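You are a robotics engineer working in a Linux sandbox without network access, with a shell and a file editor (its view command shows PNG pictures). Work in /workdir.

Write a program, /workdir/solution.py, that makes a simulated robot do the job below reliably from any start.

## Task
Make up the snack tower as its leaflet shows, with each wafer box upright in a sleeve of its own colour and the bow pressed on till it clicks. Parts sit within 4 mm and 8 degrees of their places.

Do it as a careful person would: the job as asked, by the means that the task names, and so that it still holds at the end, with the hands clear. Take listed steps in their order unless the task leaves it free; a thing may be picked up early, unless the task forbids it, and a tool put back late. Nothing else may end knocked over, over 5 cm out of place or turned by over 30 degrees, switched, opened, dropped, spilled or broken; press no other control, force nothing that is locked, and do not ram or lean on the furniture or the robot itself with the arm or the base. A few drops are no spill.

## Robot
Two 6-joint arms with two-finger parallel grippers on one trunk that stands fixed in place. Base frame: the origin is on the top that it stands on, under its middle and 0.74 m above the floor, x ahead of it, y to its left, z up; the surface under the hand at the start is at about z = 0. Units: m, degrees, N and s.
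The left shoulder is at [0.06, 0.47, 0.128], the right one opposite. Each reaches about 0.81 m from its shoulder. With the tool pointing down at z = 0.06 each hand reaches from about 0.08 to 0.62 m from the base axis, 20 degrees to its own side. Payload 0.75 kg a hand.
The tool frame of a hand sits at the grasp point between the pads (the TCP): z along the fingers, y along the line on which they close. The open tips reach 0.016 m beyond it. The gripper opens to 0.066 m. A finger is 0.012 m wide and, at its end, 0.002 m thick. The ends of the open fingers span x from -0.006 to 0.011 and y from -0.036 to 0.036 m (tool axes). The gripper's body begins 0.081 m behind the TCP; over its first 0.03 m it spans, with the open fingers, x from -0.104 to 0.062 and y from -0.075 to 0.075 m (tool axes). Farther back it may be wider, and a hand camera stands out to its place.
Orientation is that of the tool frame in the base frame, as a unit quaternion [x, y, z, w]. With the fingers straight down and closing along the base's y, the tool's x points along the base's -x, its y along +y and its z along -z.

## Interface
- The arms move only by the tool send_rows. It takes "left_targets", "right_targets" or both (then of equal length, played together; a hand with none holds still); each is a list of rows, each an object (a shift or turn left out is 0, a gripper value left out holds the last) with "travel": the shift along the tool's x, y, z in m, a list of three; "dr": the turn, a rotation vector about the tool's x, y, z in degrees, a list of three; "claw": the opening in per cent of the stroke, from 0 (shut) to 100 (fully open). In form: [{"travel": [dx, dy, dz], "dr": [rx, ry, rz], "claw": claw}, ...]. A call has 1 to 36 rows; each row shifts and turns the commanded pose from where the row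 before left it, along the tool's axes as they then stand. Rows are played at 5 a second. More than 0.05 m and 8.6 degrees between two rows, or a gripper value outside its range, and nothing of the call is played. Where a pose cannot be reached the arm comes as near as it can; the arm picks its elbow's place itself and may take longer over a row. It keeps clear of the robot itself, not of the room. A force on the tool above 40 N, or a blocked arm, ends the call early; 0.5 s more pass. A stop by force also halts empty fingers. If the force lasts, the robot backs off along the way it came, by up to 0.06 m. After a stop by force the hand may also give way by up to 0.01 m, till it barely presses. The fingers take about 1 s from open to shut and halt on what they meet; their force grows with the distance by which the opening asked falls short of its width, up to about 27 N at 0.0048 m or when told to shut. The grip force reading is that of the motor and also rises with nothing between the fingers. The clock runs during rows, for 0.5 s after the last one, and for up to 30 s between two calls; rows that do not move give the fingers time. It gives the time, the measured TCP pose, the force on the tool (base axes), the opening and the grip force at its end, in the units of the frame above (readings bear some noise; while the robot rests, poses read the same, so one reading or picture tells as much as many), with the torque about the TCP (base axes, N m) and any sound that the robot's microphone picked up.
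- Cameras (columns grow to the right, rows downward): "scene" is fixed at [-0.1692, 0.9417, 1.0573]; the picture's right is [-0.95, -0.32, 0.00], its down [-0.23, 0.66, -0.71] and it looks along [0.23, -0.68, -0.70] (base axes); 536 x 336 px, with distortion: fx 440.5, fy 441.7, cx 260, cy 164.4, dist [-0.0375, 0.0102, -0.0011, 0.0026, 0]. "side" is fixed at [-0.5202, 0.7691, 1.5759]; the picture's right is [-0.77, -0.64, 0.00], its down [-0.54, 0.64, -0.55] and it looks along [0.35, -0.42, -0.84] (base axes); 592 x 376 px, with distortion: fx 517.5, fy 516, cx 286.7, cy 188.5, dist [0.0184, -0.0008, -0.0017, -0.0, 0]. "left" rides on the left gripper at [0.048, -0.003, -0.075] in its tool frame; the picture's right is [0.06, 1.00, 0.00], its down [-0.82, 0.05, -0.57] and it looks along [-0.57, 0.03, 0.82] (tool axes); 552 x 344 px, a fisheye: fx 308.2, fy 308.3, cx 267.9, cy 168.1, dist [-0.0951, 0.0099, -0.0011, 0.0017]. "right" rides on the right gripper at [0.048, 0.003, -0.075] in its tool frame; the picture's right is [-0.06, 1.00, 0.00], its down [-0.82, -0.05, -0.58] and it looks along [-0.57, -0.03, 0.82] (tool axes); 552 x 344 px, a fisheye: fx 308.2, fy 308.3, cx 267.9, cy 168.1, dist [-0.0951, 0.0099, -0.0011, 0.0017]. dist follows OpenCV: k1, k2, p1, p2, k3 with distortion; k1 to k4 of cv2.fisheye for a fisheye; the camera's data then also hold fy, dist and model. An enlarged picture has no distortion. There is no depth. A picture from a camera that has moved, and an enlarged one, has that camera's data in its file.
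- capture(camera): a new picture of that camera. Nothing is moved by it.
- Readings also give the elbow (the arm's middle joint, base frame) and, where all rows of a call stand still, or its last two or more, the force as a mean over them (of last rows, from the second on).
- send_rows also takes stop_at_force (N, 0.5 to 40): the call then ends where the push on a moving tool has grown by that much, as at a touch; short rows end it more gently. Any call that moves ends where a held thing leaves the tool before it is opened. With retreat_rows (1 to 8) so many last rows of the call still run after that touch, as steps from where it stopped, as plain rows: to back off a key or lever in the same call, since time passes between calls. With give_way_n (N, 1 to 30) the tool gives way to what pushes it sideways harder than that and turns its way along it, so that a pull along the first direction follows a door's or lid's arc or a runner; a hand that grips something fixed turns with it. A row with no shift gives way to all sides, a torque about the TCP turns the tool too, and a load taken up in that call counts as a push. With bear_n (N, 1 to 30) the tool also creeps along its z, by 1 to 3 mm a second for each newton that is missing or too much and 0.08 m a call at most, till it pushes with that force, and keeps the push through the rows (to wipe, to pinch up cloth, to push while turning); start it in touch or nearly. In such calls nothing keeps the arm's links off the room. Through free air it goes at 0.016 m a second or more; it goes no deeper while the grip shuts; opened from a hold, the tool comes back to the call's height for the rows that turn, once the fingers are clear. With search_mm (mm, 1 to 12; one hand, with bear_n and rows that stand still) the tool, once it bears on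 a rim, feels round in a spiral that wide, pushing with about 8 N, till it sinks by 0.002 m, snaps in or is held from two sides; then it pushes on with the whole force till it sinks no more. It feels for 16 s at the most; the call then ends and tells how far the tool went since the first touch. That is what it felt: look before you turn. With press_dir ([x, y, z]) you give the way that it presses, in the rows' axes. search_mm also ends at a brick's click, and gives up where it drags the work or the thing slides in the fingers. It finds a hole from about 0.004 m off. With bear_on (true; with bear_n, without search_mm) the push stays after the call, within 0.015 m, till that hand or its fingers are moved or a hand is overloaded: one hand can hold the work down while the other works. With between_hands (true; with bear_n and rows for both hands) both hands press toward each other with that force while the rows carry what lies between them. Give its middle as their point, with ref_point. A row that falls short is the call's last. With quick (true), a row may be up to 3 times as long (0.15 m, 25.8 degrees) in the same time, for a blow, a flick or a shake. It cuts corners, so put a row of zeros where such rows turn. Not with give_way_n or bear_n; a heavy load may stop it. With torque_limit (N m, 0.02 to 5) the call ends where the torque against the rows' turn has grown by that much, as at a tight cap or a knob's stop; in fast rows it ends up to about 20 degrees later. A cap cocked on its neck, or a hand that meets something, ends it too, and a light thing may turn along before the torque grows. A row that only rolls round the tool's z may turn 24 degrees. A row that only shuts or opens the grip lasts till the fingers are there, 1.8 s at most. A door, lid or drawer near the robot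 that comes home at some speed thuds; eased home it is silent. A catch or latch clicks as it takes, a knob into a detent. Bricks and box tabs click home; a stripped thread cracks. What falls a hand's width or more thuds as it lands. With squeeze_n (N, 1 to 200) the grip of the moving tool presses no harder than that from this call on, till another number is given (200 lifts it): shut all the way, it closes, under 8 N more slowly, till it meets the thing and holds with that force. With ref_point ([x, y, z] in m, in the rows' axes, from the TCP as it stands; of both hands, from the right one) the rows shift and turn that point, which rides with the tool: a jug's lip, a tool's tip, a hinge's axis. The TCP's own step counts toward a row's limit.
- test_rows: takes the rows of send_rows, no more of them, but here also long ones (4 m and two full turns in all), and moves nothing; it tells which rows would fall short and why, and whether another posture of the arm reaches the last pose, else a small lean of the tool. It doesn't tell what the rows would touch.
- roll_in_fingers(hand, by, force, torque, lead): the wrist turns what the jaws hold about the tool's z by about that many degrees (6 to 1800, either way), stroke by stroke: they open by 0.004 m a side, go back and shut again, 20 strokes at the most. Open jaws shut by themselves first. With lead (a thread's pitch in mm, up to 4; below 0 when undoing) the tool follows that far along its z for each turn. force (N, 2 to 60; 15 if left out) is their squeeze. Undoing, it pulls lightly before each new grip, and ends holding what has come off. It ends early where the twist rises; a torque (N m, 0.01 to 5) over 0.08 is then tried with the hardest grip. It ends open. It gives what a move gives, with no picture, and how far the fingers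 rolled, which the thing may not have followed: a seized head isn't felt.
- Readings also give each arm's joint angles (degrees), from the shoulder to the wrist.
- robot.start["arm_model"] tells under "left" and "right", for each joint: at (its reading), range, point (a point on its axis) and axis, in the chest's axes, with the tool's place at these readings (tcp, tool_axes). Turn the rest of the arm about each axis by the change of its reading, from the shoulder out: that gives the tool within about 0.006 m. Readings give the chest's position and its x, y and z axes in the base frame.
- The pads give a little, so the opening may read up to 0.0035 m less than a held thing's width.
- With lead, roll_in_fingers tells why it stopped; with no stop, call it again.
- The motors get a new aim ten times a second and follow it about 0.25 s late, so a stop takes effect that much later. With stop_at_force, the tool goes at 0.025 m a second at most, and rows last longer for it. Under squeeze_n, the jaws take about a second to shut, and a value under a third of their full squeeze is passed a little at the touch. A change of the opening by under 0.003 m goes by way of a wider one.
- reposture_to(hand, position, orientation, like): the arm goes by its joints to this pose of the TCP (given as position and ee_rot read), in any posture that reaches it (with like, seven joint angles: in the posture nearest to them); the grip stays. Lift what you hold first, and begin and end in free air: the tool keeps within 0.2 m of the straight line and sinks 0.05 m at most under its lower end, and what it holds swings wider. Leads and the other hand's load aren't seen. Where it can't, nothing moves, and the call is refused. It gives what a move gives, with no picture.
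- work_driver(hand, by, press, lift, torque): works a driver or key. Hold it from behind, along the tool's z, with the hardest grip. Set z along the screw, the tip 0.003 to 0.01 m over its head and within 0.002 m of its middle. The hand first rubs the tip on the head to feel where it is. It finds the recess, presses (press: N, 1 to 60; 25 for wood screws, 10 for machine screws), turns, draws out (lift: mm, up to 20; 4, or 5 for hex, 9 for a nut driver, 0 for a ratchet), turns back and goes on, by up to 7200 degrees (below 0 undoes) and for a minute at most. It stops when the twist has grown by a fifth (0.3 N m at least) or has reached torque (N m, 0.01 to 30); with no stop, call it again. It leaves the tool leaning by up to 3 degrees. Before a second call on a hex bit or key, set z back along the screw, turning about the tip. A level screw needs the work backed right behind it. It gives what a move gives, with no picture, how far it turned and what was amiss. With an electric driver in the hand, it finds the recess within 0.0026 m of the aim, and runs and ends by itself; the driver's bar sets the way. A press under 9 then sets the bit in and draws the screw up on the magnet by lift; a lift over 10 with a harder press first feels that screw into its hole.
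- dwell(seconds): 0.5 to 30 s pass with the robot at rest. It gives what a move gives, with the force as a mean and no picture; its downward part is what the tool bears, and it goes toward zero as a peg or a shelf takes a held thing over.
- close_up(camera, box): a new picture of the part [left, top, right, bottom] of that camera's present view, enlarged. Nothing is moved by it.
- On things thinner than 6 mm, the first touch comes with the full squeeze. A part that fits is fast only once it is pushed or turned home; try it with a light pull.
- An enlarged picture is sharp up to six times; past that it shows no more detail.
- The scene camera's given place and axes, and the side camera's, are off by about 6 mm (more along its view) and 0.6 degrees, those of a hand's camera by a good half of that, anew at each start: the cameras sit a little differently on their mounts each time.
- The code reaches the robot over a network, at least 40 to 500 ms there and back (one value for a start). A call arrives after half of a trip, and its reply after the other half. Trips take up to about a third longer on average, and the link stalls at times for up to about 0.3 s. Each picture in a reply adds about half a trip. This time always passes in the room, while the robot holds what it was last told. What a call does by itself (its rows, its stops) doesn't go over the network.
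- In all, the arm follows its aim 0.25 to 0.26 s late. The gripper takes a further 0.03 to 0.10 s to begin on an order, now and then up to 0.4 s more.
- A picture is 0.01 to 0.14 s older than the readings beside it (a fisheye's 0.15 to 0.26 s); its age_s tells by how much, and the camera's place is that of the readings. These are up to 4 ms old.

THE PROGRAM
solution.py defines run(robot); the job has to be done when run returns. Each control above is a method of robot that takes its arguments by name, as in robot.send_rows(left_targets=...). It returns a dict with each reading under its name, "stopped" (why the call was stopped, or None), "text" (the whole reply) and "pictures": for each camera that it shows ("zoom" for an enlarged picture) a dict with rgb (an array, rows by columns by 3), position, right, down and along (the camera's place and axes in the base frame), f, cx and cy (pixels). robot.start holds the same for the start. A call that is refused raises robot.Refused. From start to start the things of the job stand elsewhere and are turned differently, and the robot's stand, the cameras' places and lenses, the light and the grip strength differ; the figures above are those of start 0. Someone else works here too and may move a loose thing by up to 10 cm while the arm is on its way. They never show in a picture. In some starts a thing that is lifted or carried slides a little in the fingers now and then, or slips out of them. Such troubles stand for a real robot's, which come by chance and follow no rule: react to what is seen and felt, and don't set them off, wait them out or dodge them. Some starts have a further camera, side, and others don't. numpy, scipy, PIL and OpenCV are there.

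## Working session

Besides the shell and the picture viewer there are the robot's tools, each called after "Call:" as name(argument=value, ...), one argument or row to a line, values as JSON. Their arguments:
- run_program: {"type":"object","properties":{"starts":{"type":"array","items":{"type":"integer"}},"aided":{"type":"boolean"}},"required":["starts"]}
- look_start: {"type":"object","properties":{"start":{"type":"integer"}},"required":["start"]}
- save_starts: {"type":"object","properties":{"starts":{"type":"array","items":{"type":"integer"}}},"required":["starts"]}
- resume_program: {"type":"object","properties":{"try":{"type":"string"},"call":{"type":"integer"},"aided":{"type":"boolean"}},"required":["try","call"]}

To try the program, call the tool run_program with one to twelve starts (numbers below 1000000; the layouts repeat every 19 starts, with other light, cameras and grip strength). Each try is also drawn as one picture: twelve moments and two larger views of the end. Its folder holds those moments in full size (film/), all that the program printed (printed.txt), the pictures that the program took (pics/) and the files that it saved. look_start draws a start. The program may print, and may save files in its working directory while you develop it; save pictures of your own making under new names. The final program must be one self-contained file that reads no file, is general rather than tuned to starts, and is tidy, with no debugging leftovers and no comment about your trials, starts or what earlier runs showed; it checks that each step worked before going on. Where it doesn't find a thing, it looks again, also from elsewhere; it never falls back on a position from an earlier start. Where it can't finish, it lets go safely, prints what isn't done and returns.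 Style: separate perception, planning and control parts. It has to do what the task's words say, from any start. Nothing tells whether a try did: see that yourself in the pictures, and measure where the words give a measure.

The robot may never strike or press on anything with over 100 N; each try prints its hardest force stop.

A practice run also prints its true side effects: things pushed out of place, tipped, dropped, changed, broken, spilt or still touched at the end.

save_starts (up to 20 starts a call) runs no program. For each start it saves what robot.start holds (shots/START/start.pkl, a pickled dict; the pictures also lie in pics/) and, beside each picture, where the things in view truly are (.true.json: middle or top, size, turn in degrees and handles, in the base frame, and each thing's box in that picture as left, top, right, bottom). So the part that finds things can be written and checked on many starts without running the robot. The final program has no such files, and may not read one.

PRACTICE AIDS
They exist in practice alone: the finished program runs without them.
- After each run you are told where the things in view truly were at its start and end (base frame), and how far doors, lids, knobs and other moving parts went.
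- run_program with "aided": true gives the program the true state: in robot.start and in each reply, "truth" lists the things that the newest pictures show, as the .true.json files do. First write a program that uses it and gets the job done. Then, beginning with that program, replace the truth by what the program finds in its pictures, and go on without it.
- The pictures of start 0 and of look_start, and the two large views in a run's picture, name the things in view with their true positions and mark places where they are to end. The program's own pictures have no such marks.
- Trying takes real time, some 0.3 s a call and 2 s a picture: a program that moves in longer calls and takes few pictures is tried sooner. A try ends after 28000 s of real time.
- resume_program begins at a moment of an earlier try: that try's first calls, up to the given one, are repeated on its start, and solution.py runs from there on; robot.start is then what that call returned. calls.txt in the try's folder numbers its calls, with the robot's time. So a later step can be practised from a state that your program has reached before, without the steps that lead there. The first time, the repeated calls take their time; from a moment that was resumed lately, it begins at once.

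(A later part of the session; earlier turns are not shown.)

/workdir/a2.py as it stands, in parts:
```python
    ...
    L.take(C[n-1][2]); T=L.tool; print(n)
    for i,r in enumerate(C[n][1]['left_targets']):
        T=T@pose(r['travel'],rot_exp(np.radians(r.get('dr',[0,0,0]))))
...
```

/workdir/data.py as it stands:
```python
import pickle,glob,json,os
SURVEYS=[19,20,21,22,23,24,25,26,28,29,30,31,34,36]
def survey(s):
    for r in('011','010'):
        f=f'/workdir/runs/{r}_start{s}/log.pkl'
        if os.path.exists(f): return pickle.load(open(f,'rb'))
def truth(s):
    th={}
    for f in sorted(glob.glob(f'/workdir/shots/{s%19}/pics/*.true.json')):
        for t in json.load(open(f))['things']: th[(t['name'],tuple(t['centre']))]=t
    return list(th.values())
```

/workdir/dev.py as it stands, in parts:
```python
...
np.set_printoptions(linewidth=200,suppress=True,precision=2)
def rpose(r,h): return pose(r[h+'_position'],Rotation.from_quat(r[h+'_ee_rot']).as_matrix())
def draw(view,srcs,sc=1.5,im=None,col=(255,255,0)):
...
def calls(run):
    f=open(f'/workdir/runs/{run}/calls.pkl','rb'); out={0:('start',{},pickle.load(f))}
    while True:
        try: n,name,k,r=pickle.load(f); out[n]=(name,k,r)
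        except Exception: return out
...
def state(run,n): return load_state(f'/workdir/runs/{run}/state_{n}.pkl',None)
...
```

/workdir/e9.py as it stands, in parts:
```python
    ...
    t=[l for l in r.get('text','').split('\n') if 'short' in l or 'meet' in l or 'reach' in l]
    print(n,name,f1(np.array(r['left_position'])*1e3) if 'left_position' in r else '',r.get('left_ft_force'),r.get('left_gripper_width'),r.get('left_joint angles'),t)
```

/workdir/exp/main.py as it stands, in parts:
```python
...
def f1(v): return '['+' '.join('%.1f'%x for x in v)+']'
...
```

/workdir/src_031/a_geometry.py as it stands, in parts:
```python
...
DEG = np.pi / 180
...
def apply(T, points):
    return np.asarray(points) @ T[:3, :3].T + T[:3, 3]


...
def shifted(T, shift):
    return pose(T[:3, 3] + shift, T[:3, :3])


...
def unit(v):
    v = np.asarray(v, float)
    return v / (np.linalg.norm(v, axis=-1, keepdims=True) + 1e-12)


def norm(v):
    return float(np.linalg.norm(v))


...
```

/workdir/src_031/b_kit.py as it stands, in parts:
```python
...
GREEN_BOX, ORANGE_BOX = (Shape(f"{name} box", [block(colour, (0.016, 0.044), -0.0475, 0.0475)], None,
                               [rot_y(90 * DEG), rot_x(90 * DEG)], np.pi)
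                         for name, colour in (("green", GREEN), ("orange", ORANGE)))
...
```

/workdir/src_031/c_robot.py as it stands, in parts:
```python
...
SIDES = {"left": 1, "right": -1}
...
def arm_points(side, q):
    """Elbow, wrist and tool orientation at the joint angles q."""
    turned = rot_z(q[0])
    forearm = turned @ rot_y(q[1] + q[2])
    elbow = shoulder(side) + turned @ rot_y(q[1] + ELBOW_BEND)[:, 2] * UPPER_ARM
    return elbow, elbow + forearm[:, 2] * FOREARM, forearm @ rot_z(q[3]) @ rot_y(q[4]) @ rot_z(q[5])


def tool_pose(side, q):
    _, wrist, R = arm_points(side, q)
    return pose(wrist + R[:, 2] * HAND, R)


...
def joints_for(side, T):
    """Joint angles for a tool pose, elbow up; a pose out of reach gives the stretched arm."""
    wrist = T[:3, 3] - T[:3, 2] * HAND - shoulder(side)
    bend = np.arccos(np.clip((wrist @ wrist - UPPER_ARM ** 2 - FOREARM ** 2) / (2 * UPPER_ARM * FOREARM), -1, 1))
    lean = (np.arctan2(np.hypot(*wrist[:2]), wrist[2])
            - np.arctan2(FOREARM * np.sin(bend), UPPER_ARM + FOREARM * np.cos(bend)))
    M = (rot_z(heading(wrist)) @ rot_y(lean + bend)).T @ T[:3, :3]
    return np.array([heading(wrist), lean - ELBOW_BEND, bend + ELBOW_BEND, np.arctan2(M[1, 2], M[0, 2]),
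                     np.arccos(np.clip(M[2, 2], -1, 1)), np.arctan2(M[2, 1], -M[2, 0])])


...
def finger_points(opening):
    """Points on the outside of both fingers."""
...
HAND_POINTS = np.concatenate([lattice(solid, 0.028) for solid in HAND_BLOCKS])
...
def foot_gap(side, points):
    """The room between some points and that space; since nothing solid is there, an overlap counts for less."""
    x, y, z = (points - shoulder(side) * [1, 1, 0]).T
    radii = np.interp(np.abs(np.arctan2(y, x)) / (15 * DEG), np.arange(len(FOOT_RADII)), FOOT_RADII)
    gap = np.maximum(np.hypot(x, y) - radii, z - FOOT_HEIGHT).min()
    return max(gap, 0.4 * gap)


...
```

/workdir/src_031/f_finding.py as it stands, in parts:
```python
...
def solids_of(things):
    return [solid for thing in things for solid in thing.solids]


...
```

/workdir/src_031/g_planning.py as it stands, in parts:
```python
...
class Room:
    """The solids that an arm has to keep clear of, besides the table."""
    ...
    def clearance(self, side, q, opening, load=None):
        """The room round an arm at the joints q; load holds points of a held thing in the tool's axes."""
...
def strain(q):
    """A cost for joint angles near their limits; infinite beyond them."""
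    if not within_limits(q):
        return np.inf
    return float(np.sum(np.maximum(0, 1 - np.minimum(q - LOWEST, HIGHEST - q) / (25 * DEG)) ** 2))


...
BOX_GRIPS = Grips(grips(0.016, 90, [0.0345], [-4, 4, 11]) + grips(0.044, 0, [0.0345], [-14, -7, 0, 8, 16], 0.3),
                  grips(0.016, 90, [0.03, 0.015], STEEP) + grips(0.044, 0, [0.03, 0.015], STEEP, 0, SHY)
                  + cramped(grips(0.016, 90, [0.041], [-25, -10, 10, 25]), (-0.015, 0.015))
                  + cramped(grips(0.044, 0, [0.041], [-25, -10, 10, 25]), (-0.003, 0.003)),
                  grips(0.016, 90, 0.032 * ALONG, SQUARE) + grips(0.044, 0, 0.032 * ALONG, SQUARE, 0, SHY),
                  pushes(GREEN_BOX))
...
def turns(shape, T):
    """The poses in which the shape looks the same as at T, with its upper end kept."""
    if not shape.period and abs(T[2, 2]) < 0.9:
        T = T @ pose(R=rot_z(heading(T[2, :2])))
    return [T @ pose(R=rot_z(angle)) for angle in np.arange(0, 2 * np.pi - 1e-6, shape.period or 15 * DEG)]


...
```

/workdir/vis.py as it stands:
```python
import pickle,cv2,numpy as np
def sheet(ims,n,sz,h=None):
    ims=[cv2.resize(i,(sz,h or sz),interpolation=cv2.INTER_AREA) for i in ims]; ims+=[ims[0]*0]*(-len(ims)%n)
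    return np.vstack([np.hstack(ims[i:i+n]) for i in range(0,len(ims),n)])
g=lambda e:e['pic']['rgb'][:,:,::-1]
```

```bash
cd /workdir && sed -n 260,446p src/g_planning.py
```

```text
                grips(0.022, 0, 0.024 * ALONG, SQUARE, 0, SHY), pushes(TUBE)),
    TIER: Grips(grips(0.0278, 0, [0.048], [-27, -18, -9, 0, 9, 18, 27])),
    BOW: Grips(grips(0.04, 0, [0.03], [-24, -16, -8, 0, 8, 16, 24]),
               grips(0.04, 0, [0.03], STEEP), grips(0.04, 0, [0.03], SQUARE)),
}


@dataclass
class Move:
    """One arm takes a thing, which it regards as standing at `start`, and puts it at `goal`."""

    side: str
    thing: Thing
    grip: Grip
    start: np.ndarray
    goal: np.ndarray
    cost: float


def turns(shape, T):
    """The poses in which the shape looks the same as at T, with its upper end kept."""
    if not shape.period and abs(T[2, 2]) < 0.9:
        T = T @ pose(R=rot_z(heading(T[2, :2])))
    return [T @ pose(R=rot_z(angle)) for angle in np.arange(0, 2 * np.pi - 1e-6, shape.period or 15 * DEG)]


def best_hold(side, grip, poses, room, opening, rises, least):
    """Of these poses of a part, the one at which the arm has it easiest in this grip; with the cost.

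    The arm must also reach the pose raised by each of `rises`, and have `least` room at the first.
    """
    options = []
    for T in poses:
        tool = T @ grip.tool
        if abs(tool[2, 1]) < 0.4 and tool[2, 2] < -0.3:
            joints = [joints_for(side, shifted(tool, UP * rise)) for rise in rises]
            cost = max(map(strain, joints)) + 1.5 * (1 + tool[2, 2]) + 8 * tool[2, 1] ** 2 + 0.2 * abs(joints[0][3])
            options.append((cost, T, joints[0]))
    best = np.inf, None
    for cost, T, joints in sorted(options, key=lambda option: option[0]):
        if cost >= best[0]:
            break
        gap = room.clearance(side, joints, opening)
        if gap > least and cost + 2 * np.exp(-gap / 0.005) < best[0]:
            best = cost + 2 * np.exp(-gap / 0.005), T
    return best


def pick_options(thing, choice, room, least):
    """All moves that get hold of the thing with one of the chosen grips; their goals are still open."""
    poses, moves = turns(thing.shape, thing.pose), []
    for side, grip in itertools.product(SIDES, choice):
        cost, start = best_hold(side, grip, poses, room, grip.opening, (0, 0.04), least)
        if start is not None:
            moves.append(Move(side, thing, grip, start, None, cost + grip.cost))
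    return sorted(moves, key=lambda move: move.cost)


def completed(picks, goals, room, rises, least):
    """The cheapest way to end one of the picks at one of the goal poses, or None."""
    best, known = None, {}
    for pick in picks:
        if best and pick.cost >= best.cost:
            break
        key = pick.side, pick.grip
        if key not in known:
            poses = [T for goal in goals for T in turns(pick.thing.shape, goal)]
            known[key] = best_hold(pick.side, pick.grip, poses, room, pick.grip.release, rises, least)
        cost, T = known[key]
        if T is not None and (best is None or pick.cost + cost < best.cost):
            best = replace(pick, goal=T, cost=pick.cost + cost)
    return best


def passable(move, others):
    """Whether the arm finds a way to carry the thing past the others and the other arm at rest."""
    idle = next(side for side in SIDES if side != move.side)
    room = Room(solids_of(others) + arm_solids(idle, joints_for(idle, resting_place(idle)), STROKE))
    start, goal = (shifted(T @ move.grip.tool, UP * 0.03) for T in (move.start, move.goal))
    load = apply(inverse(move.grip.tool), np.concatenate([move.thing.shape.corners, move.thing.shape.points]))
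    return route(move.side, joints_for(move.side, start), goal, room, move.grip.width, load) is not None


def plan_fitting(thing, seats, rises, things, least):
    """The best move that takes a thing straight to one of the seats, or None."""
    room = Room(solids_of(things))
    return completed(pick_options(thing, GRIPS[thing.shape].fitting, room, least), seats, room, rises, least)


def good_spots(thing, room, ground, radius, sides, reach):
    """Some roomy spots near the thing that lie within `reach` of one of the shoulders; the best first."""
    spots = ground[ground[:, 3] > radius, :3]
    free = distance_from(room.solids, spots + UP * 0.06)
    far = np.min([np.linalg.norm(spots - shoulder(side), axis=1) for side in sides], axis=0)
    cost = np.linalg.norm(spots - thing.middle, axis=1) + 5 * np.maximum(0, far - reach) + 6 * np.maximum(0, 0.1 - free)
    chosen = []
    for index in np.argsort(cost):
        apart = all(norm(spots[index] - other) > 0.05 for other in chosen)
        if len(chosen) < 8 and apart and free[index] > max(0.05, radius + 0.01):
            chosen.append(spots[index])
    return chosen


def plan_standing(thing, seats, rises, things, ground, least):
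    """A move that stands the thing on a spot from which it can then be fitted, or failing that on any spot."""
    others = [other for other in things if other is not thing]
    room, shape, fallback = Room(solids_of(others)), thing.shape, None
    picks = pick_options(thing, [*GRIPS[shape].fitting, *GRIPS[shape].standing], Room(solids_of(things)), least)
    fittings = {side: [Move(side, thing, grip, None, None, 0) for grip in GRIPS[shape].fitting] for side in SIDES}
    onward = [side for side in SIDES if completed(fittings[side], seats, room, rises, least)]
    if not picks or not onward:
        return None
    for spot in (good_spots(thing, room, ground, 0.03, onward, 0.5)
                 + good_spots(thing, room, ground, 0.03, [picks[0].side], 0.42)):
        goals = [shape.resting(rot_z(yaw), spot[:2], spot[2]) for yaw in np.arange(0, shape.period or 0.1, 22.5 * DEG)]
        move = completed(picks, goals, room, (0, 0.03), 0.008)
        if move and passable(move, others):
            stood = Thing(shape, move.goal)
            if plan_fitting(stood, seats, rises, others + [stood], least):
                return move
            fallback = fallback or move
    return fallback if thing.lying else None


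def easy_to_stand(thing, things, least):
    """Whether an arm has room and ease to grip a lying thing for standing it up."""
    picks = pick_options(thing, GRIPS[thing.shape].standing, Room(solids_of(things)), least)
    return bool(picks) and picks[0].cost < 3.5


def plan_laying(thing, things, ground, least):
    """A move that lays a lying thing where there is room to stand it up, its upper end away from the shoulder."""
    others = [other for other in things if other is not thing]
    room, shape = Room(solids_of(others)), thing.shape
    picks = pick_options(thing, GRIPS[shape].laying, Room(solids_of(things)), least)
    for spot in good_spots(thing, room, ground, 0.052, [picks[0].side], 0.42) if picks else []:
        away = heading(spot - shoulder(picks[0].side))
        goals = [shape.resting(rot_z(away - heading(R[:, 2]) + turn) @ R, spot[:2], spot[2])
                 for R in shape.rests[1:] for turn in np.radians([-90, -60, -30, 0, 30, 60, 90])]
        move = completed(picks, goals, room, (0.001, 0.03), 0)
        laid = move and Thing(shape, move.goal)
        if laid and easy_to_stand(laid, others + [laid], least) and passable(move, others):
            return move
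    return None


def plan_pushing(thing, things, ground, least):
    """A push that slides a lying thing along its length to where the fingers can get round it, or None."""
    others = [other for other in things if other is not thing]
    room, shape, choice = Room(solids_of(others)), thing.shape, GRIPS[thing.shape]
    for push in pick_options(thing, choice.pushing, Room(solids_of(things)), least)[:12]:
        along = -np.sign(push.grip.tool[2, 3]) * unit(push.start[:3, 2] * [1, 1, 0])
        for length in (0.04, 0.06, 0.08, 0.1):
            pushed = Thing(shape, shifted(push.start, along * length))
            points = apply(pushed.pose, np.concatenate([shape.corners, shape.points])) + UP * 0.004
            blocked = room.gap(points, np.zeros(len(points))) < 0 or cdist([pushed.middle], ground[:, :3]).min() > 0.075
            _, reached = best_hold(push.side, push.grip, [pushed.pose], room, push.grip.opening, (0, 0.03), least)
            if blocked or reached is None:
                break
            if len(pick_options(pushed, choice.standing + choice.laying, Room(solids_of(others + [pushed])), 0)) > 7:
                return replace(push, goal=pushed.pose)
    return None


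def plan_readying(thing, seats, rises, things, ground, least):
    """A move after which a thing that cannot be fitted as it is will be nearer to that, or None."""
    standing = plan_standing(thing, seats, rises, things, ground, least)
    if not thing.lying or (standing and easy_to_stand(thing, things, least)):
        return standing
    return plan_laying(thing, things, ground, least) or standing or plan_pushing(thing, things, ground, least)


def cheapest(moves):
    return min(filter(None, moves), key=lambda move: move.cost, default=None)


def places_to_set_down(side, thing, grip, origin, things, ground):
    """Poses on the ground for a thing that is in the fingers: where it stood, and then nearby."""
    room, shape = Room(solids_of(things)), thing.shape
    choices = [turns(shape, origin)]
    for R in shape.rests:
        radius = np.linalg.norm((shape.corners @ R.T)[:, :2], axis=1).max() + 0.003
        choices += [[T for yaw in np.arange(0, 360, 22.5) * DEG
                     for T in turns(shape, shape.resting(rot_z(yaw) @ R, spot[:2], spot[2]))]
                    for spot in good_spots(thing, room, ground, radius, [side], 0.42)]
    places = (best_hold(side, grip, poses, room, grip.release, (0.001, 0.03), -0.002)[1] for poses in choices)
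    return (place for place in places if place is not None)
```

```bash
cd /workdir && for d in runs/*; do s=${d##*start}; if [ $((s%19)) = 13 ] && [ -f $d/log.txt ]; then echo == $d; grep -E "==== left or\[1[34][0-9]|==== left gr\[-5|PRINT|END" $d/log.txt | cut -c1-170 | head -14; fi; done; cat t_body.py | head -40; grep -rl test_rows exp/*.py *.py runs/*/calls.txt 2>/dev/null | head
```

```text
== runs/021_start51
#132 t256 c65 next_move ==== left gr[-57.2 127.2 47.5] w16 lean4 cost0.9 -> [274.2 69.5 64.8] seat
#138 t271 c68 PRINT Trying again: the left hand is held up. 
#179 t357 c99 next_move ==== left gr[-54.7 128.9 47.5] w16 lean-4 cost0.9 -> [271.7 69.6 66.8] seat
#309 t563 c122 next_move ==== left or[143.1 370.5 47.5] w16 lean-10 cost3.7 -> [221.9 374.1 47.6] ground
#587 t1003 c188 PRINT Trying again: the tube does not show in the fingers. 
#674 t1196 c230 PRINT Trying again: the tube does not show in the fingers. 
#793 t1447 c280 PRINT Trying again: the tube does not show in the fingers. 
#882 t1638 c320 PRINT Trying again: the tube does not show in the fingers. 
#965 t1810 c359 PRINT Trying again: the tube does not show in the fingers. 
#1078 t2068 c408 END 111111111111
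== runs/030_start127
#140 t354 c96 next_move ==== left gr[-54.8 128.6 47.5] w44 lean0 cost0.8 -> [213.8 -26.7 66.6] seat
#210 t456 c103 PRINT Trying again: the orange box does not sit in its place. 
#352 t726 c151 next_move ==== left or[139.7 369.6 47.5] w44 lean10 cost4.1 -> [230.0 375.8 47.5] ground
#361 t744 c152 PRINT Trying again: the fingers were held up above the orange box. 
#361 t744 c153 next_move ==== left or[141.8 369.9 47.5] w44 lean-10 cost4.4 -> [230.0 375.8 47.5] ground
#370 t761 c154 PRINT Trying again: the fingers were held up above the orange box. 
#370 t761 c155 next_move ==== left or[141.3 369.2 47.5] w44 lean10 cost4.4 -> [230.0 375.8 47.5] ground
#379 t779 c156 PRINT Trying again: the fingers were held up above the orange box. 
#456 t974 c214 next_move ==== left or[139.9 370.6 47.5] w44 lean-7 cost4.9 -> [269.0 -61.6 64.9] seat
#464 t1002 c215 PRINT Trying again: the fingers were held up above the orange box. 
#506 t1101 c237 next_move ==== left or[139.7 368.0 47.5] w16 lean-10 cost3.5 -> [229.1 376.7 47.5] ground
#822 t1680 c304 END 111111111111 rss 499
== runs/031_start146
#179 t373 c96 next_move ==== left gr[-56.4 127.6 47.5] w16 lean4 cost0.9 -> [270.6 68.7 66.3] seat
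#185 t388 c98 PRINT Trying again: the left hand is held up. 
#226 t485 c126 next_move ==== left gr[-53.9 128.0 47.5] w16 lean-4 cost0.9 -> [271.8 70.1 67.1] seat
#251 t536 c130 PRINT Trying again: the left hand is held up. 
#347 t740 c185 next_move ==== left gr[-53.4 142.6 47.5] w16 lean11 cost1.0 -> [272.2 69.9 67.2] seat
#353 t766 c185 PRINT Trying again: the left hand is held up. 
#454 t930 c219 next_move ==== left gr[-54.7 141.6 47.5] w16 lean4 cost1.5 -> [273.2 68.8 64.5] seat
#460 t943 c221 PRINT Trying again: the left hand is held up. 
#501 t1028 c248 next_move ==== left gr[-54.6 141.6 47.5] w16 lean-4 cost1.5 -> [270.8 68.2 68.1] seat
#540 t1103 c259 next_move ==== left or[140.0 368.1 47.5] w44 lean10 cost3.4 -> [229.2 377.4 47.4] ground
#549 t1118 c259 PRINT Trying again: the fingers were held up above the orange box. 
#617 t1212 c268 next_move ==== left or[141.5 370.2 47.5] w44 lean-14 cost4.8 -> [269.6 -60.2 67.1] seat
#626 t1226 c269 PRINT Trying again: the fingers were held up above the orange box. 
#626 t1226 c269 next_move ==== left or[140.4 369.2 47.5] w44 lean-7 cost4.8 -> [269.6 -60.2 67.1] seat
exec(open('dev.py').read())
import re
D,model=pickle.load(open('runs/019_start4/body.pkl','rb'))
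B=[]
for i,(path,op,t) in enumerate(D):
    m=re.search(r'\(row (\d+): [^;]*; short by ([\d.]+) m and ([\d.]+)',t)
    if not m: continue
    k,s=int(m[1]),float(m[2])
    if k<8 or float(m[3])>.5: continue
    T=shifted(path[k],unit(path[k-1][:3,3]-path[k][:3,3])*s); B.append((T,i>=340,op))
print(len(B))
Tb=np.array([b[0] for b in B if not b[1]]); Tm=np.array([b[0] for b in B if b[1]]); ops=np.array([b[2] for b in B if not b[1]])
def dist(Ts,pts,c,h):
    P=np.einsum('nij,kj->nki',Ts[:,:3,:3],pts)+Ts[:,None,:3,3]-c
    return np.sqrt(P[...,0]**2+P[...,1]**2+np.maximum(P[...,2]-h,0)**2)
sh=shoulder('right')*[1,1,0]
def parts(x,Ts,c=sh,h=None,dr=0):
    h=x[0] if h is None else h
    f=dist(Ts,np.linspace([0,0,x[1]],[0,0,-.065],9),c,h).min(1)-x[2]
    b=dist(Ts,np.linspace([x[9],0,x[3]],[x[9],0,-.2],9),c,h).min(1)-x[4]
    r=dist(Ts,np.linspace([0,-x[5],x[6]],[0,x[5],x[6]],9),c,h).min(1)-x[7]
    return np.array([f,b,r])-dr
if __name__=='__main__':
    x0=np.array([.064,.0,.122,-.065,.153,.075,-.065,.128,0,0])
    s=least_squares(lambda x:np.r_[parts(x,Tb).min(0),1e-3*(x-x0)],x0,loss='soft_l1',f_scale=.001,x_scale=.01); x=s.x; print(f1(x*1e3))
    e=parts(x,Tb); print(np.percentile(e.min(0)*1e3,[0,2,10,25,50,75,90,98,100]),np.bincount(e.argmin(0)))
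    for i in np.argsort(-np.abs(e.min(0)))[:25]:
        T=Tb[i]; loc=inverse(T)@np.r_[sh+UP*.06,1]; print(f1(e[:,i]*1e3),'z%.0f op%.0f'%(T[2,3]*1e3,ops[i]*1e3),'base in tool',f1(loc[:3]*1e3),f1(joints_for('right',T)/DEG))
exp/body.py
runs/004_start0/calls.txt
runs/017_start4/calls.txt
runs/019_start4/calls.txt
```

```bash
cd /workdir && export OMP_NUM_THREADS=1 OPENBLAS_NUM_THREADS=1 && cat > e10.py <<'E'
exec(open('/workdir/dev.py').read())
job=state('031_start146',617); w=job.world
t=[t for t in w.loose if t.shape is ORANGE_BOX][0]
print(t.pose)
room=Room(solids_of(w.things))
for g in BOX_GRIPS.fitting+BOX_GRIPS.standing:
    for T in turns(t.shape,t.pose):
        tool=T@g.tool; q=joints_for('left',tool)
        if tool[2,2]>-.8: continue
        f=apply(tool,finger_points(g.opening)); h=apply(tool,HAND_POINTS)
        print('w%.0f op%.0f'%(g.width*1e3,g.opening*1e3),f1(tool[:3,3]*1e3),'z',f1(tool[:3,2]),'q',f1(q/DEG),'strain %.2f clr %.1f foot f%.1f h%.1f'%(strain(q),room.clearance('left',q,g.opening)*1e3,foot_gap('left',f)*1e3,foot_gap('left',h)*1e3))
E
python3 e10.py
```

```text
[[ 0.15  0.99  0.    0.14]
 [-0.99  0.15  0.    0.37]
 [ 0.    0.    1.    0.05]
 [ 0.    0.    0.    1.  ]]
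w16 op32 [145.0 370.8 88.3] z [0.1 0.0 -1.0] q [-54.9 -42.5 152.3 3.8 68.4 -64.8] strain 0.09 clr -9.0 foot f-4.2 h60.9
w16 op32 [138.0 369.7 88.3] z [-0.1 -0.0 -1.0] q [-46.9 -39.6 151.0 -3.5 70.8 125.7] strain 0.06 clr -9.2 foot f-4.3 h60.9
w16 op32 [145.8 370.9 87.7] z [-0.1 -0.0 -1.0] q [-44.2 -38.3 150.5 -3.4 70.2 -51.6] strain 0.05 clr -4.3 foot f-4.3 h60.2
w16 op32 [137.1 369.6 87.7] z [0.1 0.0 -1.0] q [-58.3 -43.4 152.8 3.9 69.0 111.8] strain 0.10 clr -16.6 foot f-4.2 h60.2
w16 op32 [146.5 371.0 87.1] z [-0.2 -0.0 -1.0] q [-36.9 -33.6 148.8 -8.2 72.8 -42.5] strain 0.02 clr -4.3 foot f-4.3 h56.1
w16 op32 [136.5 369.5 87.1] z [0.2 0.0 -1.0] q [-70.0 -45.1 154.3 11.6 69.0 97.5] strain 0.14 clr -21.9 foot f-4.1 h56.1
w44 op60 [141.9 367.8 88.8] z [0.0 -0.2 -1.0] q [-36.0 -51.4 156.7 -10.9 65.2 49.2] strain 0.22 clr -11.9 foot f-1.8 h50.7
w44 op60 [141.1 372.6 88.8] z [-0.0 0.2 -1.0] q [-58.7 -30.0 146.7 5.5 76.3 -159.2] strain 0.59 clr -1.3 foot f-1.3 h56.5
w44 op60 [142.0 367.0 88.4] z [0.0 -0.1 -1.0] q [-45.2 -46.0 154.0 -4.5 66.4 37.9] strain 0.13 clr -6.6 foot f-1.7 h59.4
w44 op60 [141.0 373.4 88.4] z [-0.0 0.1 -1.0] q [-55.0 -36.1 149.4 3.3 72.9 -154.6] strain 0.37 clr -1.6 foot f-1.6 h59.8
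w44 op60 [142.1 366.3 88.0] z [0.0 0.0 -1.0] q [-51.6 -40.2 151.3 0.0 68.9 29.8] strain 0.06 clr -1.6 foot f-1.6 h62.0
w44 op60 [140.9 374.2 88.0] z [0.0 0.0 -1.0] q [-49.8 -42.1 152.1 0.0 69.9 -148.4] strain 0.19 clr -2.0 foot f-2.0 h62.0
w44 op60 [142.2 365.5 87.4] z [-0.0 0.1 -1.0] q [-56.8 -33.3 148.2 3.5 72.4 23.4] strain 0.02 clr -1.4 foot f-1.4 h58.0
w44 op60 [140.8 375.0 87.4] z [0.0 -0.1 -1.0] q [-41.4 -48.6 155.2 -5.6 67.3 -138.1] strain 0.17 clr -5.2 foot f-2.2 h58.0
w44 op60 [142.3 364.8 86.7] z [-0.0 0.3 -1.0] q [-60.5 -26.3 145.1 5.8 76.2 18.8] strain 0.00 clr -1.6 foot f-1.6 h52.7
w44 op60 [140.7 375.7 86.7] z [0.0 -0.3 -1.0] q [-28.8 -54.2 158.3 -13.8 66.6 -122.9] strain 0.28 clr -17.2 foot f-2.3 h52.2
w16 op25 [156.0 372.4 102.0] z [0.4 0.1 -0.9] q [-83.6 -45.7 154.6 26.1 73.8 -100.1] strain 0.15 clr -15.6 foot f-0.0 h48.3
w16 op25 [127.0 368.1 102.0] z [-0.4 -0.1 -0.9] q [-30.7 -28.8 145.9 -15.6 83.0 145.4] strain 0.05 clr -2.6 foot f-2.6 h48.3
w16 op25 [129.1 368.4 89.3] z [0.4 0.1 -0.9] q [-97.2 -43.0 156.1 24.8 75.5 -113.9] strain 0.20 clr -28.3 foot f-4.5 h35.6
w16 op25 [153.9 372.1 89.3] z [-0.4 -0.1 -0.9] q [-25.7 -22.3 144.0 -14.0 79.7 150.9] strain 0.19 clr -0.7 foot f-0.7 h46.5
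w16 op25 [159.0 372.9 97.7] z [0.2 0.0 -1.0] q [-57.7 -43.9 151.6 9.8 68.6 -69.6] strain 0.07 clr -2.8 foot f-0.1 h64.9
w16 op25 [124.0 367.6 97.7] z [-0.2 -0.0 -1.0] q [-44.7 -39.2 149.4 -8.2 75.9 129.2] strain 0.03 clr -3.8 foot f-3.2 h64.9
w16 op25 [129.7 368.5 92.5] z [0.2 0.0 -1.0] q [-71.6 -45.9 153.4 10.4 71.0 -83.5] strain 0.11 clr -15.6 foot f-3.7 h59.7
w16 op25 [153.2 372.0 92.5] z [-0.2 -0.0 -1.0] q [-36.0 -33.7 147.6 -7.3 73.4 137.9] strain 0.01 clr -0.4 foot f-0.4 h59.7
w16 op25 [161.0 373.2 91.1] z [-0.2 -0.0 -1.0] q [-34.1 -32.2 147.0 -7.1 72.7 -40.1] strain 0.01 clr -0.4 foot f-0.4 h60.7
w16 op25 [122.0 367.3 91.1] z [0.2 0.0 -1.0] q [-75.6 -46.1 153.8 10.5 71.6 92.5] strain 0.12 clr -17.3 foot f-3.7 h60.7
w16 op25 [131.8 368.8 96.3] z [-0.2 -0.0 -1.0] q [-42.1 -37.8 149.0 -8.0 75.3 -48.2] strain 0.03 clr -5.4 foot f-3.2 h65.9
w16 op25 [151.2 371.7 96.3] z [0.2 0.0 -1.0] q [-61.2 -44.6 152.2 10.0 69.3 106.9] strain 0.08 clr -10.7 foot f-0.1 h65.9
w16 op25 [161.0 373.2 85.9] z [-0.4 -0.1 -0.9] q [-24.5 -20.5 143.4 -13.6 78.8 -27.9] strain 0.00 clr -0.7 foot f-0.7 h45.5
w16 op25 [122.0 367.3 85.9] z [0.4 0.1 -0.9] q [-100.6 -41.9 156.4 24.3 75.6 62.6] strain 0.21 clr -32.2 foot f-4.5 h31.5
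w16 op25 [134.1 369.1 98.6] z [-0.4 -0.1 -0.9] q [-29.2 -27.1 145.5 -15.2 82.1 -33.0] strain 0.00 clr -2.5 foot f-2.5 h54.6
w16 op25 [148.8 371.4 98.6] z [0.4 0.1 -0.9] q [-87.3 -45.2 155.1 25.9 74.5 76.1] strain 0.16 clr -19.9 foot f0.0 h44.2
w44 op53 [142.1 366.5 96.9] z [0.1 -0.4 -0.9] q [-16.0 -57.7 159.4 -24.3 69.1 72.4] strain 0.33 clr -16.2 foot f-0.4 h43.2
w44 op53 [140.9 374.0 96.9] z [-0.1 0.4 -0.9] q [-62.5 -22.1 142.2 7.9 83.8 -163.6] strain 0.89 clr -2.8 foot f-2.8 h57.3
w44 op53 [141.2 371.9 94.4] z [0.1 -0.4 -0.9] q [-12.0 -58.2 160.0 -24.8 70.7 76.2] strain 0.36 clr -19.1 foot f-1.4 h40.7
w44 op53 [141.7 368.6 94.4] z [-0.1 0.4 -0.9] q [-63.0 -20.7 141.6 7.7 83.0 -164.1] strain 0.93 clr -0.5 foot f-0.5 h54.8
w44 op53 [142.4 364.5 95.6] z [0.0 -0.2 -1.0] q [-42.7 -48.3 153.7 -6.8 66.9 41.0] strain 0.12 clr -7.0 foot f0.6 h62.8
w44 op53 [140.6 376.0 95.6] z [-0.0 0.2 -1.0] q [-56.2 -34.9 147.6 4.4 76.4 -156.2] strain 0.43 clr -2.0 foot f-2.0 h65.5
w44 op53 [141.5 370.3 94.6] z [0.0 -0.2 -1.0] q [-40.6 -49.6 154.4 -7.0 67.8 43.1] strain 0.14 clr -11.0 foot f-2.0 h61.8
w44 op53 [141.5 370.2 94.6] z [-0.0 0.2 -1.0] q [-57.1 -33.5 147.0 4.2 75.6 -157.1] strain 0.47 clr -0.0 foot f-0.0 h64.5
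w44 op53 [142.7 362.4 93.2] z [-0.0 0.2 -1.0] q [-58.2 -31.5 146.2 4.1 74.6 21.8] strain 0.00 clr -0.1 foot f-0.1 h62.7
w44 op53 [140.3 378.1 93.2] z [0.0 -0.2 -1.0] q [-37.5 -51.3 155.2 -7.4 69.0 -133.8] strain 0.17 clr -3.8 foot f-1.9 h62.7
w44 op53 [141.8 368.2 94.2] z [-0.0 0.2 -1.0] q [-57.4 -33.0 146.8 4.2 75.4 22.6] strain 0.01 clr -2.5 foot f-2.5 h63.8
w44 op53 [141.2 372.3 94.2] z [0.0 -0.2 -1.0] q [-39.8 -50.0 154.6 -7.1 68.1 -136.2] strain 0.15 clr -2.8 foot f0.4 h63.8
w44 op53 [142.8 361.5 91.0] z [-0.1 0.4 -0.9] q [-63.6 -18.8 140.8 7.5 82.0 15.2] strain 0.00 clr -1.0 foot f-1.0 h54.3
w44 op53 [140.2 379.0 91.0] z [0.1 -0.4 -0.9] q [-6.2 -58.8 160.8 -25.3 72.9 -98.3] strain 0.40 clr -22.0 foot f-1.6 h36.6
w44 op53 [142.0 366.8 93.5] z [-0.1 0.4 -0.9] q [-63.1 -20.2 141.4 7.7 82.7 15.7] strain 0.00 clr -2.8 foot f-2.8 h53.1
w44 op53 [141.0 373.7 93.5] z [0.1 -0.4 -0.9] q [-10.6 -58.4 160.2 -24.9 71.2 -102.4] strain 0.37 clr -23.7 foot f-0.6 h39.1
```

```bash
cd /workdir && export OMP_NUM_THREADS=1 OPENBLAS_NUM_THREADS=1 && cat exp/body.py | tail -40; python3 - <<'E'
import pickle,collections,re
D,model=pickle.load(open('runs/019_start4/body.pkl','rb'))
c=collections.Counter(re.sub(r'[\d.]+','N',t) for p,o,t in D)
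for k,v in c.most_common(8): print(v,repr(k[:600]))
E
```

```text
import pickle
def run(robot):
    rng=np.random.default_rng(2); out=[]; side='right'
    arm=Arm(robot,side,set())
    arm.synchronise(joints_for(side,pose([.25,-.3,.25],pointing_down())))
    arm.set_fingers(.038)
    while len(out)<450:
        mast=len(out)>=340
        if len(out)==280: arm.set_fingers(.066)
        c=np.zeros(3) if mast else shoulder(side)*[1,1,0]
        a=rng.uniform(-1.9,.2) if mast else rng.uniform(-.3,1.9); out_dir=rot_z(a)[:,0]
        R=pointing_down(rng.uniform(-np.pi,np.pi),rng.uniform(-.8,.8)*rng.choice([.3,.5,1]))
        z=rng.uniform(.02,.2) if mast else rng.uniform(.015,.11)
        line=[pose(c+out_dir*r+UP*z,R) for r in np.arange(.245,.02 if mast else .06,-.008)][:28]
        qs=[joints_for(side,T) for T in line]
        if not within_limits(qs[0]) or np.abs(np.diff(qs,axis=0)).max()>.5 or apply(line[0],HAND_POINTS)[:,2].min()<.01: continue
        path=[tool_pose(side,x) for x in np.linspace(arm.aim,qs[0],7)]+line[1:]
        try: r=robot.test_rows(right_targets=rows_along(path))
        except robot.Refused as e: r={'text':'REFUSED '+str(e)}
        out.append((path,arm.opening,r['text']))
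    pickle.dump((out,robot.start['arm_model']),open('body.pkl','wb'))
64 "right hand would fall short: row N, N, N, N, N, N, N, N, N, N, N (row N: the arm would meet the robot's body; short by N m and N degrees; no clear posture reaches the last pose from here)"
53 "right hand would fall short: row N, N, N, N, N, N, N, N, N, N, N, N, N (row N: the arm would meet the robot's body; short by N m and N degrees; no clear posture reaches the last pose from here)"
49 "right hand would fall short: row N, N, N, N, N, N, N, N, N, N (row N: the arm would meet the robot's body; short by N m and N degrees; no clear posture reaches the last pose from here)"
48 "right hand would fall short: row N, N, N, N, N, N, N, N, N, N, N, N (row N: the arm would meet the robot's body; short by N m and N degrees; no clear posture reaches the last pose from here)"
44 "right hand would fall short: row N, N, N, N, N, N, N, N, N (row N: the arm would meet the robot's body; short by N m and N degrees; no clear posture reaches the last pose from here)"
31 "right hand would fall short: row N, N, N, N, N, N, N, N (row N: the arm would meet the robot's body; short by N m and N degrees; no clear posture reaches the last pose from here)"
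25 "right hand would fall short: row N, N, N, N, N, N, N, N, N, N, N, N, N, N (row N: the arm would meet the robot's body; short by N m and N degrees; no clear posture reaches the last pose from here)"
21 "right hand would fall short: row N, N, N, N, N, N, N (row N: the arm would meet the robot's body; short by N m and N degrees; no clear posture reaches the last pose from here)"
```

```bash
cd /workdir && export OMP_NUM_THREADS=1 OPENBLAS_NUM_THREADS=1 && cat > e11.py <<'E'
exec(open('/workdir/dev.py').read())
import os,re
for d in sorted(glob.glob('runs/029_*')+glob.glob('runs/03[01]_*')):
    run=os.path.basename(d)
    if run=='031_start146': continue
    C=calls(run)
    for n,(name,k,r) in C.items():
        t=[l for l in r.get('text','').split('\n') if 'out of reach' in l]
        if t:
            side='left' if 'left_targets' in k else 'right'
            print(run,n,side,'rows',len(k.get(side+'_targets',[])),f1(np.array(r[side+'_position'])*1e3),'op%.0f'%(r[side+'_gripper_width']*1e3),re.sub('.*as far as the arm can: ','',t[0])[:130])
E
python3 e11.py
```

```text
030_start115 162 left rows 2 [50.1 265.5 42.7] op60 row 1 (row 1: the arm would meet the robot's body; short by 0.006 m and 0.0 degrees)
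030_start115 163 left rows 2 [50.1 265.7 42.3] op60 row 1 (row 1: the arm would meet the robot's body; short by 0.01 m and 0.0 degrees)
030_start115 232 left rows 2 [135.0 333.3 32.6] op43 row 1 (row 1: the arm would meet the robot's body; short by 0.004 m and 0.0 degrees)
030_start115 233 left rows 2 [135.0 333.4 32.5] op43 row 1 (row 1: the arm would meet the robot's body; short by 0.004 m and 0.0 degrees)
030_start115 234 left rows 2 [134.9 333.6 32.4] op43 row 1 (row 1: the arm would meet the robot's body; short by 0.004 m and 0.0 degrees)
030_start127 359 left rows 2 [145.1 367.6 101.0] op53 row 1 (row 1: the arm would meet the robot's body; short by 0.006 m and 0.0 degrees)
030_start127 360 left rows 2 [145.4 367.4 100.0] op53 row 1 (row 1: the arm would meet the robot's body; short by 0.01 m and 0.0 degrees)
030_start127 368 left rows 2 [143.4 373.6 101.9] op53 row 1 (row 1: the arm would meet the robot's body; short by 0.005 m and 0.0 degrees)
030_start127 369 left rows 2 [143.5 373.3 100.8] op53 row 1 (row 1: the arm would meet the robot's body; short by 0.01 m and 0.0 degrees)
030_start127 377 left rows 2 [145.2 367.3 99.8] op53 row 1 (row 1: the arm would meet the robot's body; short by 0.007 m and 0.0 degrees)
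030_start127 378 left rows 2 [145.1 367.5 99.4] op53 row 1 (row 1: the arm would meet the robot's body; short by 0.011 m and 0.0 degrees)
030_start127 463 left rows 2 [143.3 377.3 103.1] op60 row 1 (row 1: the arm would meet the robot's body; short by 0.01 m and 0.0 degrees)
030_start130 580 right rows 2 [92.1 -347.3 68.7] op38 row 1 (row 1: the arm would meet the robot's body; short by 0.004 m and 0.0 degrees)
030_start130 581 right rows 2 [92.1 -347.5 68.4] op38 row 1 (row 1: the arm would meet the robot's body; short by 0.009 m and 0.0 degrees)
031_start134 766 left rows 20 [-156.0 65.3 259.1] op66 row 18 (row 18: the arm would meet the robot's body; short by 0.025 m and 0.0 degrees)
031_start136 360 right rows 26 [-152.9 -95.3 316.6] op32 row 18 (row 18: the arm would meet the robot's body; short by 0.012 m and 1.0 degrees)
031_start136 362 right rows 27 [-143.8 -144.9 386.0] op32 row 3 (row 3: joint 5 at its end (1 is at the shoulder); short by 0.045 m and 2.0 degrees)
031_start143 600 right rows 36 [-42.5 -56.5 316.9] op21 row 32 (row 32: the arm would meet the robot's body; short by 0.023 m and 4.0 degrees)
031_start143 601 right rows 12 [-43.1 -55.3 317.2] op21 row 1 (row 1: the arm would meet the robot's body; short by 0.035 m and 2.0 degrees)
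031_start143 603 right rows 25 [-55.2 -163.5 473.8] op21 row 5 (row 5: joint 5 at its end (1 is at the shoulder); short by 0.026 m and 3.0 degrees)
031_start143 604 right rows 36 [-55.3 -163.7 474.3] op21 row 1 (row 1: joint 5 at its end (1 is at the shoulder); short by 0.045 m and 5.0 degrees)
031_start143 606 right rows 15 [-49.5 -157.0 476.3] op21 row 1 (row 1: joint 5 at its end (1 is at the shoulder); short by 0.032 m and 3.0 degrees)
031_start149 480 right rows 2 [89.4 -354.4 86.2] op38 row 1 (row 1: the arm would meet the robot's body; short by 0.006 m and 0.0 degrees)
031_start149 481 right rows 2 [89.5 -354.4 85.2] op38 row 1 (row 1: the arm would meet the robot's body; short by 0.009 m and 0.0 degrees)
```

```bash
cd /workdir && export OMP_NUM_THREADS=1 OPENBLAS_NUM_THREADS=1 && cat > e12.py <<'E'
exec(open('/workdir/dev.py').read())
import re
D,model=pickle.load(open('runs/019_start4/body.pkl','rb'))
room=Room([]); out=[]
print(set(re.sub(r'[\d.]+','N',t) for p,o,t in D if 'short' not in t))
for i,(path,op,t) in enumerate(D):
    m=re.search(r'short: row (\d+).*\(row (\d+): ([^;]*); short by ([\d.]+) m and ([\d.]+)',t)
    if not m: continue
    k,s=int(m[2]),float(m[4])
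    if i<5: print(t)
    if k<8 or float(m[5])>.5: continue
    T=shifted(path[k],unit(path[k-1][:3,3]-path[k][:3,3])*s); q=joints_for('right',T)
    out.append((i>=340,room.clearance('right',q,op)*1e3,T[2,3]*1e3,norm(T[:2,3])*1e3,int(m[1])==k))
o=np.array(out)
for k in 0,1: print(k,(o[:,0]==k).sum(),np.percentile(o[o[:,0]==k,1],[0,5,25,50,75,90,95,100]))
print(o[:,4].mean())
for run,n,side in ('031_start134',766,'left'),('031_start136',360,'right'),('031_start143',600,'right'),('031_start143',601,'right'),('031_start146',181,'left'),('031_start146',183,'left'):
    C=calls(run); r=C[n][2]; m=-SIDES[side]
    q=np.radians(r[side+'_joint angles'])[[0,1,3,4,5,6]]*[m,1,1,m,1,m]; T=tool_pose(side,q); e,w,R=arm_points(side,q)
    f,h=apply(T,finger_points(r[side+'_gripper_width'])),apply(T,HAND_POINTS)
    print(run,n,f1(q/DEG),'clr %.1f'%(room.clearance(side,q,r[side+'_gripper_width'])*1e3),'tcp',f1(T[:3,3]*1e3),'wrist',f1(w*1e3),'elbow',f1(e*1e3),'min r fingers %.0f hand %.0f'%(np.hypot(*f[:,:2].T).min()*1e3,np.hypot(*h[:,:2].T).min()*1e3))
E
python3 e12.py; sed -n '/#59[0-9] /,/#61[0-9] /p' runs/031_start143/log.txt | cut -c1-200 | head; grep -E "^#(35[0-9]|36[01]) " runs/031_start136/log.txt | cut -c1-420
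```

```text
{'every row is in reach'}
right hand would fall short: row 19, 20, 21, 22, 23, 24, 25, 26, 27, 28, 29 (row 19: the arm would meet the robot's body; short by 0.006 m and 0.0 degrees; no clear posture reaches the last pose from here)
right hand would fall short: row 18, 19, 20, 21, 22, 23, 24, 25, 26, 27, 28, 29 (row 18: the arm would meet the robot's body; short by 0.005 m and 0.0 degrees; no clear posture reaches the last pose from here)
right hand would fall short: row 20, 21, 22, 23, 24, 25, 26, 27, 28, 29 (row 20: the arm would meet the robot's body; short by 0.003 m and 0.0 degrees; no clear posture reaches the last pose from here)
right hand would fall short: row 21, 22, 23, 24, 25, 26, 27, 28, 29 (row 21: the arm would meet the robot's body; short by 0.007 m and 0.0 degrees; no clear posture reaches the last pose from here)
right hand would fall short: row 18, 19, 20, 21, 22, 23, 24, 25, 26, 27, 28, 29 (row 18: the arm would meet the robot's body; short by 0.012 m and 0.0 degrees; no clear posture reaches the last pose from here)
0 338 [-40.58 -16.45  -2.56  -1.5   -0.81  -0.26   1.21   4.87]
1 103 [-55.18 -30.91 -26.46 -19.11  -8.1   -4.38  -2.06  11.42]
1.0
031_start134 766 [-121.9 22.4 53.3 9.0 104.8 -104.1] clr 30.0 tcp [-156.4 65.0 258.9] wrist [-183.3 79.0 456.6] elbow [-29.7 325.8 382.5] min r fingers 153 hand 70
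031_start136 360 [114.0 16.0 52.3 12.8 108.2 143.1] clr 30.0 tcp [-153.2 -94.7 315.5] wrist [-110.5 -87.1 510.8] elbow [2.9 -341.8 399.8] min r fingers 117 hand 90
031_start143 600 [123.9 6.4 77.1 -46.9 91.7 101.0] clr 27.4 tcp [-42.3 -56.0 317.0] wrist [-158.2 -145.4 453.4] elbow [8.1 -392.8 419.4] min r fingers 53 hand 65
031_start143 601 [123.9 6.5 77.0 -46.9 91.4 100.9] clr 27.1 tcp [-43.2 -54.7 317.0] wrist [-158.4 -144.9 453.2] elbow [7.8 -392.3 419.3] min r fingers 53 hand 65
031_start146 181 [-109.3 -1.6 100.0 6.2 77.7 -10.9] clr 13.1 tcp [-39.8 121.2 187.3] wrist [-55.1 141.2 385.7] elbow [42.9 421.3 429.6] min r fingers 96 hand 46
031_start146 183 [-108.0 -1.1 104.0 6.6 73.0 -9.3] clr 6.3 tcp [-30.7 119.6 163.9] wrist [-47.1 140.3 362.1] elbow [43.2 418.4 429.1] min r fingers 94 hand 39
#592 t1173 c167 confirm tu[246.4 -403.1 11.1]L True q0.76 n39 [1.3 -0.7 -2.7 -2.5 -0.9 0.2]
#596 t1179 c167 lower left 0.6 n3 F[-0.4 3.4 9.5] op37.6 end [-0.3 0.4]
#597 t1182 c167 set_fingers 0.0 -> 21.2 F16.0
#599 t1184 c167 find_held q0.58 n21 [1.7 0.1 -0.9 -0.3 0.4 0.6] from [0.3 0.0 0.8 0.0 -0.3 0.0]
#602 t1202 c176 find_held q0.60 n20 [2.2 0.1 -1.7 -0.3 0.8 0.7] from [1.7 0.1 -0.9 -0.3 0.4 0.6]
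#606 t1208 c176 PRINT Trying again: the right hand is held up. 
#607 t1209 c176 set_fingers 0.0 -> 21.1 F15.9
#616 t1227 c177 settle [2.9 -4.2 -1.9]
#358 t727 c178 review_tower q0.59 n2856 0.72 0.97 0.98 0.83
#358 t727 c194 take_stock base [273.6 -36.5 8.8] -90.4; tu[190.9 -414.8 11.0]L tu[112.2 -146.1 38.0] tu[438.5 -131.9 47.0] tu[227.5 97.5 47.0] up[364.7 -265.1 45.5] bo[421.7 -54.2 32.0] gr[74.5 148.4 9.4]L or[-186.4 56.7 56.8] missing [0, 0, 0, 0, 0] filled 011110000000
#358 t727 c194 next_move ==== right or[-186.4 56.7 56.8] w16 lean11 cost1.3 -> [305.7 -92.3 64.3] seat
#360 t756 c199 REFUSED reposture_to it found no way there; nothing moved
#361 t756 c199 confirm or[-186.4 56.7 56.8] False q0.00 n0 [0.0 0.0 0.0 0.0 0.0 0.0]
#361 t756 c199 PRINT Trying again: the orange box does not show where it was. 
```

```bash
cd /workdir && grep -E "====|PRINT|take_stock|confirm.*False|END" runs/031_start134/log.txt | sed -E 's/ tu\[[^]]*\]L?//g; s/ up\[[^]]*\]L?//; s/ bo\[[^]]*\]L?//' | cut -c1-250 | head -50
```

```text
#70 t178 c53 take_stock base [277.0 -35.9 7.9] -90.6; gr[75.0 106.5 8.5]L gr[80.4 256.4 9.5]L gr[425.5 -21.4 56.5] or[544.6 290.1 11.2]L or[428.7 355.5 9.0]L or[91.7 206.3 22.7]L missing [0, 0, 0, 0, 0] filled 000000000000
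#70 t178 c53 next_move ==== right gr[425.5 -21.4 56.5] w16 lean11 cost1.2 -> [245.4 20.3 63.2] seat
#181 t442 c97 next_move ==== left or[90.2 205.9 22.2]L w16 lean45 cost2.6 -> [225.2 374.3 47.5] ground
#193 t476 c99 PRINT Trying again: the left arm stopped: stopped in row 26 (left hand): the held thing left the tool; the commanded pose is now the measured one. 
#235 t570 c128 take_stock base [275.7 -35.7 9.7] -91.0; gr[74.0 106.7 8.4]L gr[80.3 256.9 8.2]L or[545.6 287.9 8.2]L or[429.3 353.5 8.5]L or[229.3 369.9 47.5] missing [0, 0, 0, 0, 0] filled 000100000000
#235 t570 c128 next_move ==== left or[229.3 369.9 47.5] w16 lean-4 cost0.9 -> [211.6 -34.3 65.5] seat
#276 t647 c138 next_move ==== left or[545.6 287.9 8.2]L w44 lean-90 cost3.3 -> [255.5 373.4 8.0] ground
#301 t697 c145 next_move ==== left gr[80.3 256.9 8.2]L w44 lean-55 cost4.2 -> [33.6 195.8 47.5] ground
#314 t730 c146 PRINT Trying again: the fingers did not close on the green box. 
#355 t829 c171 confirm or[255.5 373.4 8.0]L False q0.35 n512 [-1.1 -0.2 -0.5 1.3 -1.4 0.7]
#355 t829 c181 take_stock base [275.9 -36.5 8.8] -91.2; gr[73.9 105.2 9.0]L gr[79.9 254.7 9.3]L or[429.2 353.5 8.5]L missing [0, 1, 0, 0, 0] filled 000110000000
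#391 t948 c214 take_stock base [276.2 -36.5 9.2] -90.7; gr[74.1 106.3 8.8]L gr[80.8 255.8 8.5]L or[427.7 353.7 8.9]L or[254.0 373.0 8.4]L missing [0, 0, 0, 0, 0] filled 000110000000
#396 t980 c218 confirm or[254.0 373.0 8.4]L False q0.34 n132 [-1.8 1.0 -1.5 1.9 -0.5 -0.4]
#396 t980 c218 PRINT Trying again: the orange box does not show where it was. 
#437 t1073 c244 confirm or[254.0 373.0 8.4]L False q0.46 n424 [0.3 0.2 -0.2 0.6 -0.5 0.2]
#437 t1073 c252 take_stock base [275.6 -36.4 10.3] -90.9; gr[73.9 106.7 8.4]L gr[80.2 255.7 8.9]L or[427.2 353.7 12.0]L missing [0, 1, 0, 0, 0] filled 000110000000
#474 t1192 c296 take_stock base [276.3 -36.5 9.5] -90.8; gr[73.9 106.8 8.9]L gr[80.1 257.4 8.3]L or[428.4 354.0 8.5]L missing [0, 1, 0, 0, 0] filled 000110000000
#474 t1192 c300 next_move ==== left gr[73.9 106.8 8.9]L w44 lean-65 cost4.3 -> [43.2 156.7 47.3] ground
#497 t1262 c302 next_move ==== left gr[43.2 156.7 47.3] w44 lean16 cost1.5 -> [340.9 -37.2 64.7] seat
#544 t1353 c316 next_move ==== left or[428.4 354.0 8.5]L w44 lean-65 cost4.3 -> [505.4 361.8 47.3] ground
#567 t1402 c319 next_move ==== left or[505.4 361.8 47.3] w16 lean-4 cost0.9 -> [310.3 19.6 64.9] seat
#602 t1458 c324 next_move ==== left gr[80.1 257.4 8.3]L w44 lean-55 cost4.3 -> [63.8 206.4 47.3] ground
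#623 t1503 c326 next_move ==== left gr[63.8 206.4 47.3] w16 lean11 cost1.7 -> [242.9 -91.0 64.6] seat
#657 t1560 c330 PRINT Trying again: no way is found to bring a orange box to its place. 
#698 t1679 c360 take_stock base [275.7 -36.3 8.4] -91.1; or[255.5 372.9 8.3]L missing [0, 0, 0, 0, 0] filled 011111000000
#703 t1706 c364 confirm or[255.5 372.9 8.3]L False q0.33 n135 [-3.5 1.6 -1.2 1.0 -1.2 -0.1]
#703 t1706 c364 PRINT Trying again: the orange box does not show where it was. 
#744 t1813 c390 take_stock base [276.6 -36.7 9.2] -90.8; or[254.1 374.0 8.7]L missing [0, 0, 0, 0, 0] filled 011111000000
#749 t1838 c394 confirm or[254.1 374.0 8.7]L False q0.34 n131 [-1.9 0.2 -1.5 1.0 -2.1 -0.2]
#749 t1838 c394 PRINT Trying again: the orange box does not show where it was. 
#790 t1949 c425 confirm or[254.1 374.0 8.7]L False q0.43 n237 [-0.1 -1.0 -0.2 -0.8 -0.6 -0.1]
#790 t1949 c437 take_stock base [276.4 -36.4 9.1] -91.4; missing [0, 1, 0, 0, 0] filled 011111000000
#826 t2078 c469 take_stock base [276.8 -37.0 9.2] -91.2; or[254.6 376.1 8.3]L missing [0, 0, 0, 0, 0] filled 011111000000
#831 t2108 c474 next_move ==== left or[252.4 374.4 9.0]L w44 lean-55 cost4.5 -> [122.0 5.8 47.5] ground
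#853 t2151 c477 next_move ==== right or[122.0 5.8 47.5] w16 lean4 cost0.9 -> [308.0 -93.3 64.8] seat
#895 t2222 c482 next_move ==== right w28 lean0 cost0.5 -> [276.0 -37.4 119.4] seat
#936 t2301 c492 next_move ==== left w40 lean-24 cost0.9 -> [279.2 -38.1 183.0] seat
#974 t2385 c505 next_move ==== right w22 lean0 cost0.6 -> [313.6 -70.5 159.4] seat
#1010 t2447 c511 next_move ==== left w22 lean-9 cost0.6 -> [244.0 -1.9 162.9] seat
#1046 t2506 c516 next_move ==== right w22 lean-9 cost0.6 -> [242.5 -66.2 163.5] seat
#1086 t2571 c522 next_move ==== right w22 lean-9 cost0.9 -> [309.3 -5.9 163.6] seat
#1142 t2688 c534 END 111111111111 rss 365
```

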